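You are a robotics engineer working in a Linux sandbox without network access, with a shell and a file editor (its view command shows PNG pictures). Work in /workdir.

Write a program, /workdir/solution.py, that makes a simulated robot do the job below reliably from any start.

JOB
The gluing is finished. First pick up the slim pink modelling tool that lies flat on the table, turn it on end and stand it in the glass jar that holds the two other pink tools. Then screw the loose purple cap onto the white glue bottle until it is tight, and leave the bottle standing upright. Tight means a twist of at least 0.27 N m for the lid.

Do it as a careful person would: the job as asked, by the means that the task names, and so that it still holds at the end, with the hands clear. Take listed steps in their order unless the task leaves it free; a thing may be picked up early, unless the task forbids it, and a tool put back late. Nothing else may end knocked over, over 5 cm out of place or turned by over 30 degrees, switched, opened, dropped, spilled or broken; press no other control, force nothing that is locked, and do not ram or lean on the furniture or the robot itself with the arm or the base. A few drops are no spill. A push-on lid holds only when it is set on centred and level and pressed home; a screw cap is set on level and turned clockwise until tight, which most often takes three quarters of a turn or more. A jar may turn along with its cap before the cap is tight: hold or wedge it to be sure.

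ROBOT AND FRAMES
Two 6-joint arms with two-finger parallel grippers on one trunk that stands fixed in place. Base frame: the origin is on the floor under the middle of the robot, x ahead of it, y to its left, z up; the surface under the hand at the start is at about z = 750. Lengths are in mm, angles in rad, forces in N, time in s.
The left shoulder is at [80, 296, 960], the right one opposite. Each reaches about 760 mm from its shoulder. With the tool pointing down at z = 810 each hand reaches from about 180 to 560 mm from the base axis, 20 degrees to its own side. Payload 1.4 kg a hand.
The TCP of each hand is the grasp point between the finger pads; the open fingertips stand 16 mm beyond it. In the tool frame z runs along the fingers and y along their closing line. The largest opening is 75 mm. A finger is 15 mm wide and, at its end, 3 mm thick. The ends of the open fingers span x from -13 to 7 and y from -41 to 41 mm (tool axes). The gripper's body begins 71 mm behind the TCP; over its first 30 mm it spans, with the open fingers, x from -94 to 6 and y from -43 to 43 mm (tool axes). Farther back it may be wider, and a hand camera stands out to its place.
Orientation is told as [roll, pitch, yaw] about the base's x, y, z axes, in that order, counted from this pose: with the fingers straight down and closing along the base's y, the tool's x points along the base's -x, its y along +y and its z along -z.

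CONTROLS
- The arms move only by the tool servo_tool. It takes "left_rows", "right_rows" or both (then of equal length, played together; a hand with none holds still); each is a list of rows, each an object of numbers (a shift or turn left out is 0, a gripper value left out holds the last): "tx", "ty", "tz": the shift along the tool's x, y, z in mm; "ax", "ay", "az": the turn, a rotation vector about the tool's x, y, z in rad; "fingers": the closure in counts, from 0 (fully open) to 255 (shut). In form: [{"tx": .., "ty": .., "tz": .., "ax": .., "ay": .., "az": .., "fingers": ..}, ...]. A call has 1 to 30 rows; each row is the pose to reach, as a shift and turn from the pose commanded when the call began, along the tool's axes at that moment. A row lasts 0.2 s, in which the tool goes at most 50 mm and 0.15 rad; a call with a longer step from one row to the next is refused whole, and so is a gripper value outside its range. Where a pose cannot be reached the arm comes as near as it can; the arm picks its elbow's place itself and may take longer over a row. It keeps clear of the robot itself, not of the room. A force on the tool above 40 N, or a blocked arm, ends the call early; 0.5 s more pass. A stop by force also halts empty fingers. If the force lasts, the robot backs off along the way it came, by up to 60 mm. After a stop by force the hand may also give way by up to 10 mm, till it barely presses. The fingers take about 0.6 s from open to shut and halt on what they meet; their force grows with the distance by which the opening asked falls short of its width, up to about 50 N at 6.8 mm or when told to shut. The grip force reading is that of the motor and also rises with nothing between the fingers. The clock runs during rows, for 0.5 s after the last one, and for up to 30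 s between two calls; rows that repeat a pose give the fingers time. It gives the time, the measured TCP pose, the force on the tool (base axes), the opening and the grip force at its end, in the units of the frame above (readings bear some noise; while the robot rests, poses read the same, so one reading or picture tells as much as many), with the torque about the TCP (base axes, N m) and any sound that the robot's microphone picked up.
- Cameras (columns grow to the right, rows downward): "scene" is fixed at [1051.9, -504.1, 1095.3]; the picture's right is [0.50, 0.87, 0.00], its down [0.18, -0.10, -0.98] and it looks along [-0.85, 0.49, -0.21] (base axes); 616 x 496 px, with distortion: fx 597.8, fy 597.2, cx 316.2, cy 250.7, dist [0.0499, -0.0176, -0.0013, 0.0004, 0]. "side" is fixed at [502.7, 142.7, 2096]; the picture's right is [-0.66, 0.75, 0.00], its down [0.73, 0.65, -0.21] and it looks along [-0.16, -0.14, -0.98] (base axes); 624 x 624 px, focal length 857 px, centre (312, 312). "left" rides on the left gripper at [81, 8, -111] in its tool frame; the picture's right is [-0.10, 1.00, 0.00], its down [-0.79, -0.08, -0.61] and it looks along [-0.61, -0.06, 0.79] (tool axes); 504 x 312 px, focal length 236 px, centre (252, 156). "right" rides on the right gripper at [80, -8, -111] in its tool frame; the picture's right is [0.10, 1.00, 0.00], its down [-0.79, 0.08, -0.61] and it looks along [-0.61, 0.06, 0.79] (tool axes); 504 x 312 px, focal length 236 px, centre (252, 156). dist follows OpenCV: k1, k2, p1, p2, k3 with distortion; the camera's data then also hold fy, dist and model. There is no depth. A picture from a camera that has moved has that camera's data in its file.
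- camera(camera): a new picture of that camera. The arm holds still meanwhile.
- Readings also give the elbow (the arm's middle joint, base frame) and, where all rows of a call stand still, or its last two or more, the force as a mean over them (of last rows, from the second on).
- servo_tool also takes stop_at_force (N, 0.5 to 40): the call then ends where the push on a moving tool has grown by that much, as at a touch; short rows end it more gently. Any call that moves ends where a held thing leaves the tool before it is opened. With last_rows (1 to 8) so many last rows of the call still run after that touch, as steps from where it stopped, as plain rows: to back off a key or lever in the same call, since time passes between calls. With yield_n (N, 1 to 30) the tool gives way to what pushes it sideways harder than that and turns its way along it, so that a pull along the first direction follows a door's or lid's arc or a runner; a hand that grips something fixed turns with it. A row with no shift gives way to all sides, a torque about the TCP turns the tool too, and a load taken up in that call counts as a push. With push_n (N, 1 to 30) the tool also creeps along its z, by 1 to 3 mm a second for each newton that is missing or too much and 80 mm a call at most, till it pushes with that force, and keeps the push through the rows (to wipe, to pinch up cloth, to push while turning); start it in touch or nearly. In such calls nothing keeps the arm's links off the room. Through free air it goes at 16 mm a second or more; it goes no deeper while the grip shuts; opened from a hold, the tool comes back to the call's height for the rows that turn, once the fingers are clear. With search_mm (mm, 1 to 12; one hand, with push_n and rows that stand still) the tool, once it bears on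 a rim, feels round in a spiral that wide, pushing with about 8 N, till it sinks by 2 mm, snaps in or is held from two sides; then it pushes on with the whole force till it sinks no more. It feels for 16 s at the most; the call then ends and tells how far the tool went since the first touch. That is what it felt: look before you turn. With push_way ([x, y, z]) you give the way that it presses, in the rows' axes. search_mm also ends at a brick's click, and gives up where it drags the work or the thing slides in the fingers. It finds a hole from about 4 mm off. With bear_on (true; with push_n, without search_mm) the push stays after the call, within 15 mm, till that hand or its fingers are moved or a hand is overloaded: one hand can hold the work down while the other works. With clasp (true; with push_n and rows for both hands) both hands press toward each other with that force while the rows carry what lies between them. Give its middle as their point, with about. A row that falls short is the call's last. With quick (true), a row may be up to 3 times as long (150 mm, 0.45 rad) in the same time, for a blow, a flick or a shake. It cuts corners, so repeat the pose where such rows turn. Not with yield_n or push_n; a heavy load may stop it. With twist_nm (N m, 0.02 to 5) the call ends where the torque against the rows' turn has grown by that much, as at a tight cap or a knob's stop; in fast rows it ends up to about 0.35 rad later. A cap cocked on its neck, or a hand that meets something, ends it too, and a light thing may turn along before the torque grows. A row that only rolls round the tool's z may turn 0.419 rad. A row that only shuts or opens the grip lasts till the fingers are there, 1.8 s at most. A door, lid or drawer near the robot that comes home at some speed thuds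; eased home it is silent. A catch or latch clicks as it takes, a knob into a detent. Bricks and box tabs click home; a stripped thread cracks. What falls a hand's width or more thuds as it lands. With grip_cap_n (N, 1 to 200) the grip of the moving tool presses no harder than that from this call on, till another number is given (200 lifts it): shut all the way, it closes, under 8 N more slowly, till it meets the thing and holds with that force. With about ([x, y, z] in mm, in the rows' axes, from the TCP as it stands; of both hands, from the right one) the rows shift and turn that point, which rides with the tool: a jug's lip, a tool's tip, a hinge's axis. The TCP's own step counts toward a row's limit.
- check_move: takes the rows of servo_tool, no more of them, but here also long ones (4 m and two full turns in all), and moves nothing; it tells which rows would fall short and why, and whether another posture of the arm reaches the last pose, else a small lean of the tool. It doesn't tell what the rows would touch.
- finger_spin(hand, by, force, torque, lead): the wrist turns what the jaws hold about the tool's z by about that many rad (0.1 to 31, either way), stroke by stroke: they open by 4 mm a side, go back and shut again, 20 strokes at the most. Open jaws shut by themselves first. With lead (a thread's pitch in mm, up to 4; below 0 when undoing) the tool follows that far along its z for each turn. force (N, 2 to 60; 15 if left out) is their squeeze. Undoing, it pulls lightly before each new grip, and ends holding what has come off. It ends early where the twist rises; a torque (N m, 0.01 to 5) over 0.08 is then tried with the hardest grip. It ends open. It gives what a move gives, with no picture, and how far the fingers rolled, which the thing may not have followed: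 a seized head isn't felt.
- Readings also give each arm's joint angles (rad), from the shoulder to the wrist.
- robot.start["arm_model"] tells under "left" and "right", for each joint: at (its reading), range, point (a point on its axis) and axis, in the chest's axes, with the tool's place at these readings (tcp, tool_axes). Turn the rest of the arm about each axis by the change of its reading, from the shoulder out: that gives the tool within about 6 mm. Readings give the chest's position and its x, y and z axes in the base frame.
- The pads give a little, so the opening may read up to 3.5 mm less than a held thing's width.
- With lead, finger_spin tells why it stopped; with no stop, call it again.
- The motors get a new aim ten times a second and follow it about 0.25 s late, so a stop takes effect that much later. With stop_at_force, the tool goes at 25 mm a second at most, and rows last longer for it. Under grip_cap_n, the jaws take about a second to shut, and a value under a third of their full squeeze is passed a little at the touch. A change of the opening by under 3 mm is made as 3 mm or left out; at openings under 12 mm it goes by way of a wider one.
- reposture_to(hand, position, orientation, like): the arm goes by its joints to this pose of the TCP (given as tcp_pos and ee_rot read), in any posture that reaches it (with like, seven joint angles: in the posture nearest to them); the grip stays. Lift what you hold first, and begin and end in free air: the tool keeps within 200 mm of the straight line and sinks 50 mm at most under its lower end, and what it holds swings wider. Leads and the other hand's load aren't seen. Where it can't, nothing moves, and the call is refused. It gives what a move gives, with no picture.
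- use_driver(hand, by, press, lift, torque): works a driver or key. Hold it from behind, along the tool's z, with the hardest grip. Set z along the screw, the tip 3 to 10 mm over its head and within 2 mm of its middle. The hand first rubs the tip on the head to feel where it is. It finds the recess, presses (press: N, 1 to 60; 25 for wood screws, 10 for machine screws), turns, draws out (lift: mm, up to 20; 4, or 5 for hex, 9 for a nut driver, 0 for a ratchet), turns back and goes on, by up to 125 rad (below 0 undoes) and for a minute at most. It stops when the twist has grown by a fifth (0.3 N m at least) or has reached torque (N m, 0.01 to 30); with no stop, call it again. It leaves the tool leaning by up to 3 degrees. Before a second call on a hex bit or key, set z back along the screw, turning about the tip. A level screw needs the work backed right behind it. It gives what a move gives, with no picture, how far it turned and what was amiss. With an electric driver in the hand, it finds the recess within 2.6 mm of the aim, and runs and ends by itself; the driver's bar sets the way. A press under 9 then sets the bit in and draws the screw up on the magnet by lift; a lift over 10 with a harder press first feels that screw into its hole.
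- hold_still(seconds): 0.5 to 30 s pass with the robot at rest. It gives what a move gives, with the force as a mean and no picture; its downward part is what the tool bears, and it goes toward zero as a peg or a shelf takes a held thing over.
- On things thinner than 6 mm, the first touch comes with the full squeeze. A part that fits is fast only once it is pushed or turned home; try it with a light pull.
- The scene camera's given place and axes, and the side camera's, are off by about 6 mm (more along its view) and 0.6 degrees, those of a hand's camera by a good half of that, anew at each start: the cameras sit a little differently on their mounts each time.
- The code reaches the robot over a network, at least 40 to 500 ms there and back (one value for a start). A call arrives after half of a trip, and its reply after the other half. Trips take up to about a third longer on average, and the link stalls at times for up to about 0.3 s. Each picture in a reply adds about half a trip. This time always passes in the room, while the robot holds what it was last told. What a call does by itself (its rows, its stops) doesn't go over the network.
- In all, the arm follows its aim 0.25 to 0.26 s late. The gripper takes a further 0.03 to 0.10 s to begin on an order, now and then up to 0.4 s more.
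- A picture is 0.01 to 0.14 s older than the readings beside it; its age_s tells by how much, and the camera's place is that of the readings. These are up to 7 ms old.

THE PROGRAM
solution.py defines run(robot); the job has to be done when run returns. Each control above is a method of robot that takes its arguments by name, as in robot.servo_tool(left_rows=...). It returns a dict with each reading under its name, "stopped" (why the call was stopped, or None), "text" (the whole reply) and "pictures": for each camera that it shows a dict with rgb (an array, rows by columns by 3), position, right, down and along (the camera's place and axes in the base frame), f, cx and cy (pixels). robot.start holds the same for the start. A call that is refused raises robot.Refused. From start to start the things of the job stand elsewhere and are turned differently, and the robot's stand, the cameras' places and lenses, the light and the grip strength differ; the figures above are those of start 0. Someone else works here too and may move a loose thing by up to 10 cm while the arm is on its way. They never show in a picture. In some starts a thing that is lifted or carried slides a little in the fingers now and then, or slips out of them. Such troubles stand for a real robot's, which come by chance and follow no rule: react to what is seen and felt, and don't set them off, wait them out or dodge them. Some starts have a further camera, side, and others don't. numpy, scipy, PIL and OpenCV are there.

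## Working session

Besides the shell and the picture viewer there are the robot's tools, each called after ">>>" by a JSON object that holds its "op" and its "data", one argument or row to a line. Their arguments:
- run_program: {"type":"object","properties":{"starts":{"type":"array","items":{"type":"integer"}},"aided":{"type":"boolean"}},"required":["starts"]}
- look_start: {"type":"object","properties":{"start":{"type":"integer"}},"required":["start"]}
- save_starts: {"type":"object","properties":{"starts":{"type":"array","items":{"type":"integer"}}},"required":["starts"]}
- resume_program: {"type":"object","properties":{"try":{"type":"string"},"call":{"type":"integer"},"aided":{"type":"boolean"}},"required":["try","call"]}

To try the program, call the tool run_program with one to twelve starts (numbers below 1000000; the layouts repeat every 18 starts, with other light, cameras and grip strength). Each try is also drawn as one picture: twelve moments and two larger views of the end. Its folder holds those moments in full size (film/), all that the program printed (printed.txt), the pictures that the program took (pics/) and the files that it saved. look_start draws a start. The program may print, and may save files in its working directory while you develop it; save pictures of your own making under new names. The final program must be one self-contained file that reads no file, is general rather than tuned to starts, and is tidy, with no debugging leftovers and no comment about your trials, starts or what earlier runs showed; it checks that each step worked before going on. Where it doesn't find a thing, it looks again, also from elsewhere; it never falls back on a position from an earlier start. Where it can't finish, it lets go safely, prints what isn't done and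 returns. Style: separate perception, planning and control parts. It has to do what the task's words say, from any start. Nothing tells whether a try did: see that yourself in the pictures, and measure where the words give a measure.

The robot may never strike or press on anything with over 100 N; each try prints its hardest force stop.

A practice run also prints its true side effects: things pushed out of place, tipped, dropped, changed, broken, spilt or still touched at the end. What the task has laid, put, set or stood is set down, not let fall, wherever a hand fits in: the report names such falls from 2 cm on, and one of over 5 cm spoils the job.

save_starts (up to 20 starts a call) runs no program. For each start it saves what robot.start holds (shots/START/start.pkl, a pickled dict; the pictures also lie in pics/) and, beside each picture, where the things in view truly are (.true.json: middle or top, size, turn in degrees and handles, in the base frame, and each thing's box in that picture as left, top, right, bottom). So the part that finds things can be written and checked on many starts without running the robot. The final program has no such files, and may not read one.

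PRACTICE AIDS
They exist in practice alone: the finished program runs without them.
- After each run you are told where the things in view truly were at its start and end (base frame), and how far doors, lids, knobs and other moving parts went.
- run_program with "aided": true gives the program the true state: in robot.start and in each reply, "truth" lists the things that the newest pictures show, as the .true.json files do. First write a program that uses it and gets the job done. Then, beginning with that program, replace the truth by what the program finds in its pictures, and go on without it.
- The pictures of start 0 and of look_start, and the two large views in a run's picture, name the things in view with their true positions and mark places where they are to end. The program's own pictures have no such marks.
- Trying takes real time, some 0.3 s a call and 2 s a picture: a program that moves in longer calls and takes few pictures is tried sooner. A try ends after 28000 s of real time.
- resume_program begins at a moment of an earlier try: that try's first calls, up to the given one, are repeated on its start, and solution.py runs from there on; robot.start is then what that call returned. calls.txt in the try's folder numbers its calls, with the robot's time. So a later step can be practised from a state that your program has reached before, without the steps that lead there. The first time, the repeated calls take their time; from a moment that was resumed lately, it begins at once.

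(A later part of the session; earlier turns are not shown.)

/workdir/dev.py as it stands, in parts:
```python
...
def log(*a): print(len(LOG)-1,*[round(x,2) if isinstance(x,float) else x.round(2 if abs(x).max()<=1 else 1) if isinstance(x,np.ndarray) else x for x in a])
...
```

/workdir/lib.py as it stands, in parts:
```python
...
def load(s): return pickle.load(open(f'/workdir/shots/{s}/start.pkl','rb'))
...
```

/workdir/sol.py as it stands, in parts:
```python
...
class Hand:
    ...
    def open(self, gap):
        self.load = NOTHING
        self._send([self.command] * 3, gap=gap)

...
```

```bash
cd /workdir && cat src/50_job.py src/51_cap.py dev.py e9.py
```

```text
# ---------------------------------------------------------------------------
# Control: the job
# ---------------------------------------------------------------------------

ATTEMPTS = 6
RUNNING_PRESS = 22.0        # N on the cap, which keeps the bottle from turning with it at first
FIRST_TURN = 3.7            # rad that the cap is turned before the bottle is held
BOTTLE_LIFT = 18.0          # just enough for a cap that has not caught its thread to clear the neck
TIGHT_TWIST = 0.46          # N m, with a margin for the friction in the readings


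def need(thing, complaint):
    if thing is None or thing is False:
        raise Setback(complaint)
    return thing


def sure(fit, least, thing):
    """The result of a fit, if its quality is good enough."""
    found, quality = fit
    log('  fit', thing, float(quality))
    return need(found if quality > least else None, f"the {thing} is not seen where it should be")


class Bench:
    """Both hands, and what they know of the table."""

    def __init__(self, robot):
        self.link = Link(robot)
        self.left, self.right = Hand(self.link, "left"), Hand(self.link, "right")
        self.scene = None

    def space(self, hand, without=""):
        other = self.left if hand is self.right else self.right
        return Space(self.scene.heights(without), other.spheres)

    def rise(self):
        for hand in (self.right, self.left):
            base = hand.arm.chain.base
            drawn_in = Pose(at_height(base + 240 * heading(azimuth(hand.pose.p - base)), 1020), hand.pose.R)
            hand.follow([hand.arm.solve(drawn_in), posture(hand.arm, *PARKED)])

    def park(self, hand):
        hand.travel(posture(hand.arm, *PARKED), self.space(hand))

    def survey(self):
        """Look at the whole table with both hands, from and back to where they park."""
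        views = []
        for hand in (self.right, self.left):
            for *stance, gap in SURVEY:
                hand.follow([posture(hand.arm, *stance)], gap=gap, rest=2)
                views.append(hand.look())
            hand.follow([posture(hand.arm, *PARKED)])
        if self.scene is None:
            need(calibrate(views) > 400, "the hands' pictures do not agree")
        self.scene = Scene(views)

    def look_at(self, hand, targets, count):
        """Views of some points from several sides."""
        space, views = self.space(hand), []
        for q in viewpoints(hand.body, space, targets, count):
            hand.travel(q, space, rest=2)
            views.append(hand.look())
        return views


class ToolStep:
    """The right hand stands the modelling tool in the jar; the left hand watches."""

    goal = "the modelling tool does not stand in the jar"

    def __init__(self, bench):
        self.bench, self.hand = bench, bench.right
        self.held = self.origin = None
        self.released = False

    def done(self):
        return self.released and self.bench.scene.tool is None

    def attempt(self):
        scene = self.bench.scene
        need(scene.tool, "the tool is not found")
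        need(scene.jar, "the jar is not found")
        self.released = False
        for enough in (6, 0, -3):
            grip, relay = plan_tool(self.hand.arm, scene, enough)
            log('plan', np.array(DBG['plan']), grip and np.r_[grip.way, grip.along, np.degrees([grip.pitch, grip.roll])], relay and relay[1].centre - scene.tool.centre)
            drift = self.take(need(grip, "there is no room to take the tool"))
            if relay is None:
                return self.insert()
            grip, place = relay
            self.lay(grip, Rod(place.centre + drift, place.axis))
        raise Setback("there is no room to take the tool by an end")

    def let_go(self):
        if len(self.hand.load) and self.hand.holds(2 * TOOL_RADIUS):
            self.lay(*self.origin)
        self.hand.open(TOOL_GAP)

    def take(self, grip):
        """Pick the tool up; gives how far from its place on the map this hand saw it."""
        hand, scene = self.hand, self.bench.scene
        mapped = scene.tool
        hand.travel(grip.pose(mapped, HOVER), self.bench.space(hand), gap=TOOL_GAP)
        for rise in (HOVER, 18):
            hand.settle(grip.pose(scene.tool, rise), 2.5)
            scene.tool = sure(fit_tool([hand.look()], scene.tool, [np.cross(UP, scene.tool.axis)], 10, 15), 0.78, "tool")
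            hand.way_out = [grip.pose(scene.tool, HOVER)]
        hand.settle(grip.pose(scene.tool, 10), 1.5)
        hand.touch_down(grip.pose(scene.tool), 12)
        log('down', hand.pose.p - grip.pose(scene.tool).p, hand.read('wrist_force'))
        hand.close(30)
        log('closed', hand.gap, hand.pose.p - grip.pose(scene.tool).p)
        hand.check_grip(2 * TOOL_RADIUS, "tool")
        self.held, self.origin = grip.held(scene.tool), (grip, scene.tool)
        hand.load = tool_spheres(self.held)
        hand.withdraw()
        hand.check_grip(2 * TOOL_RADIUS, "tool")
        return scene.tool.centre - mapped.centre

    def lay(self, grip, place):
        hand = self.hand
        hand.travel(grip.pose(place, HOVER), self.bench.space(hand))
        hand.check_grip(2 * TOOL_RADIUS, "tool")
        hand.way_out = [grip.pose(place, HOVER)]
        hand.settle(grip.pose(place, 15), 2)
        hand.touch_down(grip.pose(place), 12)
        hand.open(TOOL_GAP)
        hand.withdraw()
        self.bench.scene.tool = place

    def plan_insertion(self):
        scene = self.bench.scene
        room, poses = plan_insertion(self.hand.arm, self.space, scene, self.held, jar_slot(scene))
        log('insertion room', float(room))
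        return need(poses if room > -4 else None, "there is no room at the jar")

    def insert(self):
        bench, hand, scene = self.bench, self.hand, self.bench.scene
        self.space = bench.space(hand)
        over, _, _ = self.plan_insertion()
        hand.travel(over, self.space)
        hand.settle(over, 2)
        pose = hand.pose
        rod = self.held.out_of(pose)
        views = bench.look_at(bench.left, [scene.jar, rod.centre - 15 * UP], 3)
        hand.check_grip(2 * TOOL_RADIUS, "tool")
        scene.jar = sure(fit_jar(views, scene.jar, (9, 9, 5)), 0.3, "jar")
        log('was', self.held.centre, self.held.axis)
        self.held = sure(fit_tool(views, rod, [pose.R[:, 2], pose.R[:, 1]], 18), 0.6, "tool").seen_from(pose)
        log('is', self.held.centre, self.held.axis)
        over, down, back = self.plan_insertion()
        hand.settle(over, 1.5)
        hand.way_out = [over]
        hand.line(over.toward(down, 0.93), speed=35)
        hand.touch_down(down, 9)
        log('in', hand.pose.p - down.p, hand.read('wrist_force'), self.held.out_of(hand.pose).at(-81.5) - scene.jar)
        hand.check_grip(2 * TOOL_RADIUS, "tool")
        need(hand.pose.p[2] < down.p[2] + 12, "the tool does not go down in the jar")
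        hand.open(TOOL_GAP + 8)
        hand.way_out, self.released = [back], True
class CapStep:
    """The left hand screws the cap on; the right hand holds the bottle for the last of it."""

    goal = "the cap is not tight on the upright glue bottle"

    def __init__(self, bench):
        self.bench, self.hand, self.holder = bench, bench.left, bench.right
        self.foot = None                 # the cap's underside, in the hand's frame
        self.origin = None               # the pose in which the cap was taken
        self.home = None                 # where the bottle stood at first
        self.lifted = self.threaded = self.tight = False

    @property
    def scene(self):
        return self.bench.scene

    def done(self):
        return self.tight and self.scene.capped and apart(self.scene.bottle, self.home) < 25

    def attempt(self):
        need(self.scene.bottle, "the glue bottle is not found")
        if not self.scene.capped:
            need(self.scene.cap, "the cap is not found")
            self.threaded = self.tight = False
            pitch, taking, setting = need(plan_pick(self.hand.arm, self.scene), "there is no room to take the cap")
            log('pick', np.degrees([pitch, taking, setting]))
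            self.take(taking, pitch)
            self.home = self.scene.bottle
            self.set_on(setting, pitch)
        if not self.threaded:
            self.start_thread()
        self.tighten()

    def let_go(self):
        hand = self.hand
        if self.lifted and hand.holds(2 * CAP_RADIUS):
            hand.touch_down(hand.pose, BOTTLE_LIFT + 12)
        elif len(hand.load) and hand.holds(2 * CAP_RADIUS):
            hand.travel(self.origin.shifted(HOVER * UP), self.bench.space(hand, "cap"))
            hand.way_out = [hand.pose]
            hand.touch_down(self.origin, 12)
        self.lifted = False
        hand.open(CAP_GAP)
        self.holder.open(BOTTLE_GAP)

    def take(self, yaw, pitch):
        hand, scene = self.hand, self.scene
        hand.travel(cap_grip(scene.cap + HOVER * UP, yaw, pitch), self.bench.space(hand), gap=CAP_GAP + 4)
        for rise in (HOVER, 24):
            hand.settle(cap_grip(scene.cap + rise * UP, yaw, pitch), 2)
            scene.cap = sure(fit_cap([hand.look()], scene.cap, (8, 8, 0)), 0.3, "cap")
            log('cap', scene.cap)
        grip = cap_grip(scene.cap, yaw, pitch)
        hand.way_out = [grip.shifted(2 * HOVER * UP)]
        hand.settle(grip.shifted(20 * UP), 1)
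        hand.touch_down(grip.shifted(-2 * UP), 12)
        table = hand.pose.p[2] - grip.p[2] + 2.5
        hand.settle(grip.shifted(table * UP), 1)
        hand.close(20)
        hand.check_grip(2 * CAP_RADIUS, "cap")
        self.origin = hand.pose
        self.foot = self.origin.local(scene.cap + table * UP) * [1, 0, 1]
        log('taken', table, hand.gap, self.foot)
        hand.load, scene.cap = CAP_LOAD, None

    def set_on(self, yaw, pitch):
        """Bring the cap over the bottle's mouth and dab it on the rim until it slips over."""
        hand, scene, R = self.hand, self.scene, hand_axes(yaw, pitch)

        def over(rise, aside=0.0):
            return Pose.placing(self.foot, scene.bottle + rise * UP + aside * heading(yaw), R)

        def height():
            return hand.pose.world(self.foot)[2] - scene.bottle[2]

        hand.travel(over(20, CAP_ASIDE), self.bench.space(hand))
        for _ in range(3):
            hand.withdraw()
            hand.settle(over(18, CAP_ASIDE), 2)
            hand.check_grip(2 * CAP_RADIUS, "cap")
            view = hand.look()
            self.foot = view.hand.local(sure(fit_cap([view], view.hand.world(self.foot), (5, 5, 0)), 0.25, "cap"))
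            scene.bottle = sure(fit_bottle([view], scene.bottle, (8, 8, 5)), 0.45, "bottle")
            log('over', self.foot, scene.bottle, truth('lid', 'glue'))
            hand.line(over(12))
            hand.way_out = [over(20)]
            hand.settle(over(5), 0.8)
            hand.touch_down(over(0), CAP_SUNK + 6)
            rim = height()
            for dab in DABS if rim > -CAP_SUNK / 1.6 else ():
                above = over(rim + 3).shifted(dab)
                stuck = hand.probe(hand.pose.shifted(3 * UP), above, above.shifted(-9 * UP))
                log('dab', dab[:2], hand.pose.world(self.foot) - scene.bottle)
                if not stuck:
                    hand.touch_down(hand.pose, CAP_SUNK)
                if height() < rim - CAP_SUNK / 2:
                    break
            log('set', float(rim), hand.pose.world(self.foot) - scene.bottle)
            if height() < -CAP_SUNK / 1.6:
                scene.bottle, scene.capped = hand.pose.world(self.foot) + CAP_SUNK * UP, True
                hand.open(CAP_GAP)
                return
        raise Setback("the cap does not go over the neck")

    def seat(self):
        return self.scene.bottle - CAP_SUNK * UP

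    def locate_bottle(self):
        self.scene.bottle = sure(fit_capped([self.hand.look()], self.scene.bottle, (6, 6, 0)), 0.3, "capped bottle")
        log('capped', self.scene.bottle, truth('lid', 'glue'))

    def reach_for_cap(self, stroke):
        """Bring the open fingers round the cap on the bottle."""
        hand = self.hand
        hand.travel(stroke.pose(self.seat() + CAP_HOVER * UP), self.bench.space(hand), gap=CAP_GAP)
        for rise in (CAP_HOVER, 20):
            hand.settle(stroke.pose(self.seat() + rise * UP), 1.5)
            self.locate_bottle()
        hand.way_out = [stroke.pose(self.seat() + CAP_HOVER * UP)]

    def grip_cap(self, stroke, force):
        hand = self.hand
        hand.settle(stroke.pose(self.seat()), 0.8)
        hand.close(force)
        hand.check_grip(2 * CAP_RADIUS, "cap")

    def swing(self, stroke, start, end, **options):
        """Turn the hand round the cap from one angle of a stroke to another."""
        angles = np.linspace(start, end, 2 + int(abs(end - start) / 0.35))[1:]
        self.hand.line(*(stroke.pose(self.seat(), angle) for angle in angles), **options)

    def twist(self, hand):
        return hand.read("torque")[2]

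    def start_thread(self):
        """Turn the cap well into its thread, pressing on it so that the bottle stays put."""
        hand, space = self.hand, self.bench.space(self.hand, "bottle")
        _, room, stroke = plan_stroke(Body(hand.arm, CAP_GAP), space, self.seat(), (0, -10, 10, -20, 20), (40, 55, 70, 105))
        need(room > -2, "there is no room to turn the cap")
        log('run', room, np.degrees([stroke.pitch, stroke.yaw, stroke.sweep]))
        self.reach_for_cap(stroke)
        hand.contact = PINCH
        for _ in range(round(FIRST_TURN / stroke.sweep)):
            self.grip_cap(stroke, 40)
            hand.line(stroke.pose(self.seat()), press=RUNNING_PRESS)
            self.swing(stroke, 0, stroke.sweep, speed=110, press=RUNNING_PRESS)
            log('twist', self.twist(hand), hand.pose.p - stroke.pose(self.seat(), stroke.sweep).p, hand.read('wrist_force'))
            hand.line(stroke.pose(self.seat(), stroke.sweep))
            hand.open(CAP_GAP)
            self.swing(stroke, stroke.sweep, 0, speed=120)
            self.locate_bottle()
        self.threaded = True

    def carry(self, stroke, place):
        """Lift the bottle a little by its cap and stand it elsewhere."""
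        hand, scene = self.hand, self.scene
        if apart(place, scene.bottle) < 5:
            return
        start, self.foot = hand.pose, hand.pose.local(self.seat())
        goal, self.lifted = start.shifted(at_height(place - scene.bottle, 0)), True
        hand.settle(start.shifted(BOTTLE_LIFT * UP), 1.5)
        hand.check_grip(2 * CAP_RADIUS, "cap")
        hand.line(goal.shifted(BOTTLE_LIFT * UP), speed=40)
        hand.way_out = [goal.shifted(CAP_HOVER * UP)]
        hand.settle(goal.shifted(7 * UP), 1.5)
        standing, self.lifted = hand.touch_down(goal, 15), False
        hand.check_grip(2 * CAP_RADIUS, "cap")
        if not standing:
            self.threaded, hand.load = False, CAP_LOAD
            self.set_on(stroke.yaw, stroke.pitch)
            raise Setback("the cap had not caught its thread")
        scene.bottle = at_height(place, scene.bottle[2])
        hand.look()
        log('carried', hand.pose.p - goal.p, truth('lid', 'glue'))

    def hold_bottle(self, hold):
        holder = self.holder
        way = hold.way_in(self.scene.bottle)
        holder.travel(way[0], self.bench.space(holder), gap=BOTTLE_GAP)
        holder.way_out = way[:1]
        holder.line(*way[1:3])
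        holder.way_out = way[1::-1]
        mouth = sure(fit_band(holder.look(), self.scene.bottle), 0.2, "bottle's band")
        log('band', mouth - self.scene.bottle)
        way = hold.way_in(mouth)
        holder.settle(way[2], 2)
        holder.way_out = way[3::-1]
        holder.line(*way[3:], speed=40)
        holder.settle(way[-1], 1.5)
        holder.close(200)
        log('held', holder.gap, holder.pose.p - way[-1].p)
        holder.check_grip(2 * BOTTLE_RADIUS, "bottle")

    def twist_tight(self, stroke):
        """One stroke; tells whether the cap resisted as a tight one does."""
        hand, twists = self.hand, []
        angles = np.linspace(0, stroke.sweep, 1 + int(stroke.sweep / 0.052))
        for start, end in zip(angles, angles[1:]):
            self.swing(stroke, start, end, rest=2)
            twists.append((self.twist(hand), -self.twist(self.holder)))
            if np.mean(twists[-1]) > TIGHT_TWIST:
                break
        hand.look()
        log('tw', ' '.join('%.2f/%.2f' % t for t in twists), truth('lid', 'glue'))
        hand.open(CAP_GAP)
        self.swing(stroke, end, 0)
        return np.mean(twists[-1]) > TIGHT_TWIST

    def tighten(self):
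        bench, hand, scene = self.bench, self.hand, self.scene
        place, hold, stroke = need(plan_tightening(self.holder.arm, hand.arm, scene), "there is no room to hold the bottle")
        log('tighten', place - scene.bottle, np.array(DBG['tight']), np.degrees([hold.yaw, stroke.pitch, stroke.yaw, stroke.sweep]))
        self.reach_for_cap(stroke)
        self.grip_cap(stroke, 200)
        if not self.tight:
            self.carry(stroke, place)
            self.hold_bottle(hold)
            for _ in range(int(4 * np.pi / stroke.sweep)):
                self.tight = self.twist_tight(stroke)
                self.grip_cap(stroke, 200)
                if self.tight:
                    break
            self.holder.open(BOTTLE_GAP)
            bench.park(self.holder)
        self.carry(stroke, self.home)
        hand.open(CAP_GAP)
        need(self.tight, "the cap does not come tight")


def carry_out(bench, step):
    """Try a step until a new look at the table shows it done."""
    for _ in range(ATTEMPTS):
        try:
            step.attempt()
        except Setback as setback:
            print("Setback:", setback)
            step.let_go()
        bench.park(bench.right)
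        bench.park(bench.left)
        bench.survey()
        if step.done():
            return True
    return False


def run(robot):
    bench = Bench(robot)
    steps = [ToolStep(bench), CapStep(bench)]
    try:
        bench.rise()
        bench.survey()
        while steps and carry_out(bench, steps[0]):
            steps.pop(0)
    except Setback as setback:
        print("Stopped:", setback)
    for step in steps:
        print("Not done:", step.goal)
import pickle,sys,time
sys.path.insert(0,'/workdir')
LOG=[]
class Rec:
    def __init__(s,robot,start=None):
        s.r=robot;s.start=start or robot.start;s.Refused=robot.Refused
        if not LOG: LOG.append(('start',None,s.start))
    def __getattr__(s,k):
        def f(**kw):
            r=getattr(s.r,k)(**kw);LOG.append((k,kw,r));return r
        return f
def save(): pickle.dump(LOG,open('log.pkl','wb'))
np.set_printoptions(precision=2,suppress=True,linewidth=170)
def log(*a): print(len(LOG)-1,*[round(x,2) if isinstance(x,float) else x.round(2 if abs(x).max()<=1 else 1) if isinstance(x,np.ndarray) else x for x in a])
def resume(robot,d,n,cal):
    """a bench as after the first n calls of run d"""
    import rp
    H0,V0,Lg=rp.replay('/workdir/runs/'+d,n+1);LOG.extend(Lg[:n+1])
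    B=Bench(Rec(robot,Lg[0][2]));B.link.readings.update(H0['left'].link.readings);H={'left':B.left,'right':B.right};C=pickle.load(open('/workdir/runs/'+cal+'/cal.pkl','rb'))
    for k,h in H.items(): h.command=Pose(H0[k].command.p,H0[k].command.R);h.arm.params=C[k]
    V=[View(v.pic,H[v.arm.name].arm,v.q,v.gap) for v in V0];note_table_colour(V[:32])
    S=pickle.load(open('/workdir/runs/'+cal+'/scene.pkl','rb'));B.scene=Scene.__new__(Scene);B.scene.__dict__.update(S.__dict__);B.scene.tool=Rod(S.tool.centre,S.tool.axis)
    return B,V
def truth(*names):
    for k,kw,r in LOG[::-1]:
        if k=='camera':
            return ' '.join(f"{t['name'][:5]}{[int(x) for x in t.get('centre',t.get('top'))]}y{t.get('yaw',0):.0f}t{t.get('tilt')}" for t in r.get('truth',[]) if any(n in t['name'] for n in names))
def which():
    import os
    return int(os.getcwd().split('start')[-1])
def truth(*names):
    for k,kw,r in LOG[::-1]:
        if k=='camera':
            return ' '.join(f"{t['name'][:3]}{[round(x) for x in t.get('centre',t.get('top'))]}y{t.get('yaw',0):.0f}t{t.get('tilt')}".replace(' ','') for t in r.get('truth',[]) if any(n in t['name'] for n in names) and (t['name']=='lid' and t['size'][2]==18 or 'lid' not in t['name']))
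def sure(fit, least, thing):
    found, quality = fit
    if quality<least*1.1: log('  LOWFIT', thing, float(quality))
    QUAL.setdefault(thing,[]).append(round(quality,2))
    return need(found if quality > least*SLACK else None, f"the {thing} is not seen where it should be")
QUAL={};SLACK=1
SLACK=.6
_run=run;_survey=Bench.survey;SC=[]
def survey(self):
    _survey(self);S=self.scene;SC.append(S);pickle.dump({h.name:h.arm.params for h in(self.left,self.right)},open('cal.pkl','wb'));pickle.dump([dict(s.__dict__,tool=s.tool and (s.tool.centre,s.tool.axis)) for s in SC],open('scenes.pkl','wb'))
    log('SURVEY',S.tool and S.tool.centre,S.jar,S.cap,S.bottle,S.capped,len(S.jar_tools),np.r_[DBG['bottle'],DBG['jar'],DBG['tool']])
Bench.survey=survey
def run(robot):
  import io,contextlib,traceback
  buf=io.StringIO();t0=time.process_time()
  try:
    with contextlib.redirect_stdout(buf): _run(Rec(robot))
  except Exception: buf.write(traceback.format_exc())
  finally:
    save();T=buf.getvalue()+str(QUAL)+'\n';open('full.txt','w').write(T)
    print('cpu %.0f'%(time.process_time()-t0),[l[:90] for l in T.split('\n') if any(k in l for k in('Setback','Stopped','Not done','Error','LOWFIT'))])
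```

```bash
cd /workdir; cat rp.py; ls runs | tail -30; cat runs/024_start15/full.txt
```

```text
# development: rebuild views from a log
from sol import *
import pickle,sys,time
np.set_printoptions(precision=2,suppress=True,linewidth=170)
class Fake:
    def __init__(s,st): s.start=st
def replay(d,upto=None):
    Lg=pickle.load(open(d+'/log.pkl','rb'));f=Fake(Lg[0][2]);link=Link(f);H={n:Hand(link,n) for n in('left','right')};views=[]
    for n,(k,kw,r) in enumerate(Lg[1:upto],1):
        if k=='camera':
            if kw['camera'] not in H: continue
            f.camera=lambda camera,r=r:r;v=H[kw['camera']].look();v.pic=r['pictures'][kw['camera']];v.n=n;v.truth=r.get('truth');views.append(v)
        else:
            link.readings.update(r)
            for nm,h in H.items():
                rows=kw.get(nm+'_rows')
                if k=='servo_tool' and not rows: continue
                if k!='servo_tool' and kw.get('hand')!=nm: continue
                q0=getattr(h,'qlast',None)
                if k!='servo_tool' or r['stopped'] or 'out of reach' in r['text'] or 'push_n' in kw: h.command=h.read_pose()
                else:
                    w=rows[-1];h.command=Pose(h.command.world([w.get(a,0) for a in('tx','ty','tz')]),h.command.R@turn([w.get(a,0) for a in('ax','ay','az')]))
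                if q0 is not None: h.track=getattr(h,'track',[])+[(h.q,h.aim,q0)]
                h.qlast=h.q
    return H,views,Lg
def startno(d): return int(d.rstrip('/').split('start')[-1])
def loaded(d):
    H,V,Lg=replay(d);C=pickle.load(open(d+'/cal.pkl','rb'))
    for k in H: H[k].arm.params=C[k]
    for v in V: v.update()
    note_table_colour(V[:32]);tr={}
    for r in Lg:
        for t in r[2].get('truth',[]):
            n=t['name']
            if n=='lid' and t['size'][2]!=18: continue
            tr.setdefault(n,np.array(t.get('centre',t.get('top'))))
    return H,V,Lg,tr
def withcal(d,upto=None):
    import os
    c='runs/017_start%d'%startno(d);c=d if os.path.exists(d+'/cal.pkl') else c;H,V,Lg=replay(d,upto);C=pickle.load(open(c+'/cal.pkl','rb'))
    for k in H: H[k].arm.params=C[k]
    for v in V: v.update()
    note_table_colour(V[:32]);return H,V,Lg,pickle.load(open(c+'/scene.pkl','rb'))
def crop(v,pts,centre,size=400,z=3,col=(0,255,0)):
    I=cv2.resize(v.rgb[...,::-1],None,fx=z,fy=z,interpolation=cv2.INTER_CUBIC);px=lambda p:tuple(int(x) for x in v.project(p)*z+(z-1)/2+.5)
    for p in pts: cv2.circle(I,px(p),1,col,-1)
    x0,y0=np.clip(np.array(px(centre))-size//2,0,[504*z-size,312*z-size]);return I[y0:y0+size,x0:x0+size]
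def bottle_pts(m): return np.vstack([ring(m,9.8,20),ring(m-19*UP,14.3,24),ring(m-66*UP,27,32)])
def trace(d,a,b,name,local=(0,0,0)):
    Lg=pickle.load(open(d+'/log.pkl','rb'));H,V,_=replay(d,2);C=pickle.load(open(d+'/cal.pkl','rb'));h=H[name];h.arm.params=C[name]
    for n in range(a,b):
        k,kw,r=Lg[n]
        if k=='camera':
            print(n,'cam',[(t['name'][:4],t['centre'],t.get('yaw'),t.get('tilt')) for t in r.get('truth',[]) if t['name'] in('glue bottle','spoon modelling tool') or t['name']=='lid' and t['size'][2]==18]);continue
        h.link.readings.update(r);print(n,len(kw.get(name+'_rows',[])),h.pose.world(local).round(1),h.gap,h.read('wrist_force'),h.read('torque'),r['stopped'] or '',r.get('sound') or '')
006_start24
006_start5
007_start0
008_start0
009_start0
010_start0
011_start0
012_start0
013_start0
014_start0
015_start0
016_start0
017_start0
017_start1
017_start10
017_start15
017_start20
017_start27
017_start4
017_start5
018_start0
019_start5
020_start1
021_start5
022_start0
023_start0
024_start1
024_start10
024_start15
024_start22
68 SURVEY [ 505.3 -151.5  754.2] [544.5 -39.4 862.7] [425.8   9.  750. ] [469.   89.3 902.1] False 774 [0.27 0.04 0.14 0.02 0.66 0.34 0.96]
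68 plan [-0.2  7.  30. ] [  1. -36.   0. -12.] [-20. -80.   0.]
70   LOWFIT tool 0.95
72   LOWFIT tool 0.97
75 down [-1.1 -0.6 -3.2] [-0.8, -1.9, 3.7]
76 closed 7.5 [ 0.1 -1.  -4. ]
83 plan [ 5.4  5.4 30. ] [  1.  36.  -9. -12.] None
85   LOWFIT tool 0.96
87   LOWFIT tool 0.96
90 down [-0.3 -0.4 -3.3] [-5.7, -1.4, 2.5]
91 closed 7.5 [ 2.8  0.5 -4.7]
92 insertion room 24.83
101 was [33.7  0.5 20. ] [-0.99 -0.   -0.16]
101 is [30.2 -0.4 11.1] [-1.   -0.06 -0.04]
101 insertion room -32.17
Setback: there is no room at the jar
178 SURVEY [ 479.6 -229.4  754.2] [544.3 -39.7 862.8] [425.6   9.  750. ] [469.   89.2 902.1] False 563 [0.27 0.04 0.14 0.01 0.65 0.31 0.96]
178 plan [11.7 11.7 30. ] [ 1. 36. -3.  0.] None
180   LOWFIT tool 0.93
183   LOWFIT tool 0.92
188 down [ 0.7  0.6 -4.3] [-2.9, -1.0, 2.3]
189 closed 8.0 [-1.9  0.5 -4.3]
190 insertion room 20.11
198 was [34.4  0.  14.1] [-1.    0.   -0.05]
198 is [36.4 -1.4  5.8] [-1.   -0.06  0.06]
198 insertion room -23.57
Setback: there is no room at the jar
275 SURVEY [ 477.1 -229.9  754.2] [544.2 -39.7 862.7] [425.5   8.9 750. ] [468.9  89.2 902.2] False 650 [0.27 0.04 0.14 0.01 0.64 0.31 0.96]
275 plan [11.3 11.3 30. ] [ 1. 36. -3.  0.] None
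278   LOWFIT tool 0.95
280   LOWFIT tool 0.95
284 down [ 0.3  1.  -4.1] [-0.1, -0.3, 4.5]
285 closed 8.0 [-0.6  0.4 -4.1]
286 insertion room 20.17
296 was [34.4  0.  14.1] [-1.    0.   -0.05]
296 is [31.9  0.8  6.7] [-1.   -0.05  0.04]
296 insertion room 2.3
300 in [ 0.6  1.  -2.3] [2.1, -0.6, 2.0] [-14.7   3.8 -97.6]
371 SURVEY None [544.2 -40.  862.6] [425.5   9.  750. ] [469.   89.2 901.9] False 617 [0.27 0.05 0.15 0.02 0.31 0.25 0.52]
371 pick [ -20. -120.  100.]
373 cap [429.    5.7 750. ]
375 cap [430.8   6.6 750. ]
385 taken -2.46 28.8 [-5.3  0.  19.4]
389 over [-5.2 -0.2 19.4] [471.9  87.4 900.5] glu[462,91,826]y-135t0 lid[453,119,934]y-52t1
398 dab [0. 0.] [ 2.3 -0.7 -1.8]
399 dab [1.2 0. ] [ 0.5 -1.4 -6.1]
401 set -1.77 [ 0.8 -1.9 -9.7]
402 run 31.21 [ 10. -35. 105.]
409 capped [469.   87.7 904.8] glu[462,91,826]y-135t0 lid[462,91,900]y-51t0
413 capped [469.9  87.4 904.8] glu[462,91,826]y-135t0 lid[462,91,900]y-51t0
421 twist 0.04 [ 1.   1.9 -4.8] [0.4, -0.5, 20.9]
425 capped [470.1  88.9 904.8] glu[461,91,826]y-136t0 lid[461,91,899]y-156t0
433 twist 0.04 [-0.5 -0.2 -3.9] [1.5, -0.5, 22.3]
437 capped [469.6  89.5 904.8] glu[461,91,826]y-136t0 lid[461,91,898]y99t0
437 tighten [-24. -72.   0.] [17.3 13.4 13.4] [ 60.5 -20.   75.   20. ]
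440 capped [470.9  87.  904.8] glu[461,91,826]y-136t0 lid[461,91,898]y99t0
442 capped [470.8  85.  904.8] glu[461,91,826]y-136t0 lid[461,91,898]y99t0
461 carried [-0.53 -0.19 -0.02] glu[435,23,827]y-136t0 lid[436,24,898]y99t0
464 band [ 4.3 12.4 -4.2]
469 held 52.0 [ 1.1 -0.3  1.1]
476 tw 0.05/0.04 0.09/0.04 0.05/0.03 0.11/0.06 0.06/0.07 0.07/0.07 glu[435,23,827]y-136t1 lid[436,23,898]y79t1
491 tw 0.03/0.04 0.01/0.10 0.08/0.09 0.15/0.09 0.22/0.08 0.26/0.15 glu[435,23,827]y-136t1 lid[436,23,898]y57t1
505 tw 0.31/0.16 0.37/0.24 0.43/0.30 0.48/0.38 0.53/0.42 glu[437,23,827]y-137t1 lid[438,22,898]y41t1
525 carried [-0.96 -0.85  0.25] glu[458,94,827]y-136t0 lid[459,94,898]y42t0
595 SURVEY None [544.2 -39.9 863. ] None [465.1  92.  901.1] True 555 [0.22 0.05 0.14 0.02 0.32 0.26 0.53]
{'tool': [0.95, 0.97, 0.96, 0.96, 0.91, 0.93, 0.92, 0.88, 0.95, 0.95, 0.88], 'jar': [0.66, 0.67, 0.67], 'cap': [0.69, 0.64, 0.73], 'bottle': [0.79], 'capped bottle': [0.56, 0.61, 0.58, 0.55, 0.56, 0.53], "bottle's band": [0.44]}
```

```bash
cd /workdir && grep -n "over\|dab\|set \|taken" runs/024_start22/full.txt runs/024_start10/full.txt | cut -c1-170 | head -50; python3 - <<'P'
import pickle
L=pickle.load(open('/workdir/runs/024_start22/log.pkl','rb'))
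print(L[0][2]['arm_model']['right']['range'])
P
cat t9.py
```

```text
runs/024_start22/full.txt:21:196 taken -1.34 29.0 [-5.   0.  18.4]
runs/024_start22/full.txt:23:202 over [-3.9  0.4 18.8] [415.1 176.9 897.2] glu[415,177,826]y-121t0 lid[408,151,932]y100t0
runs/024_start22/full.txt:24:206 dab [0. 0.] [1.9 2.7 2.6]
runs/024_start22/full.txt:25:207 dab [1.2 0. ] [2.9 1.2 2.9]
runs/024_start22/full.txt:26:208 dab [0.6 1. ] [3.  4.3 2.8]
runs/024_start22/full.txt:27:209 dab [-0.6  1. ] [ 0.9  2.2 -4.9]
runs/024_start22/full.txt:28:211 set 3.11 [ 1.4  1.7 -8. ]
runs/024_start10/full.txt:21:210 taken -4.91 28.8 [-4.5  0.  19.5]
runs/024_start10/full.txt:22:215 over [-4.6 -0.  19.5] [505.3 187.5 893.1] glu[509,195,826]y-123t0 lid[493,220,934]y-55t2
runs/024_start10/full.txt:23:223 dab [0. 0.] [ 1.8 -2.3  1.7]
runs/024_start10/full.txt:24:224 dab [1.2 0. ] [ 3.2 -2.   1.5]
runs/024_start10/full.txt:25:225 dab [0.6 1. ] [ 2.2 -0.1  1.5]
runs/024_start10/full.txt:26:226 dab [-0.6  1. ] [ 3.8 -4.4  1.3]
runs/024_start10/full.txt:27:227 dab [-1.2  0. ] [ 0.2 -1.2 -3.3]
runs/024_start10/full.txt:28:230 set 2.19 [ 0.  -0.5 -9.3]
[[-2.58309, 3.01942], [-1.53589, 2.05949], [0.0, 0.0], [0.03491, 3.05433], [-1.53589, 1.53589], [0.03491, 3.10669], [-2.05949, 2.05949]]
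from rp import *
for s in(0,1,4,5,10,15,20,27):
    d=f'runs/017_start{s}';H,V,Lg,tr=loaded(d);S=pickle.load(open(d+'/scene.pkl','rb'));t=time.time();g,pl=plan_tool(H['right'].arm,S,6);lay=pl and pl[0];pl=pl and pl[1]
    print(s,'%.1fs'%(time.time()-t),np.array(DBG['plan'][:3]),g and (g.way,g.along,*np.degrees([g.pitch,g.roll]).round().tolist()),pl and ((pl.centre-S.tool.centre)[:2],round(np.degrees(azimuth(pl.axis)))),lay and np.degrees(lay.roll))
    h=S.heights();I=cv2.applyColorMap(((h-750)/240*255).clip(0,255).astype(np.uint8),cv2.COLORMAP_TURBO);I[(h<755)&S.bare]=(255,255,255);I=cv2.resize(I,None,fx=3,fy=3,interpolation=cv2.INTER_NEAREST)
    px=lambda p:(int((p[1]-MAP_Y[0])*.75+1.5),int((p[0]-MAP_X[0])*.75+1.5))
    for r,c in((S.tool,(255,0,255)),(pl,(0,160,0))):
        if r: cv2.line(I,px(r.at(-81)),px(r.at(81)),c,3)
    ims=globals().get('ims',[])+[I[30:350,90:520]]
cv2.imwrite('v/a.png',np.vstack([np.hstack(ims[i:i+4]) for i in(0,4)]))
```

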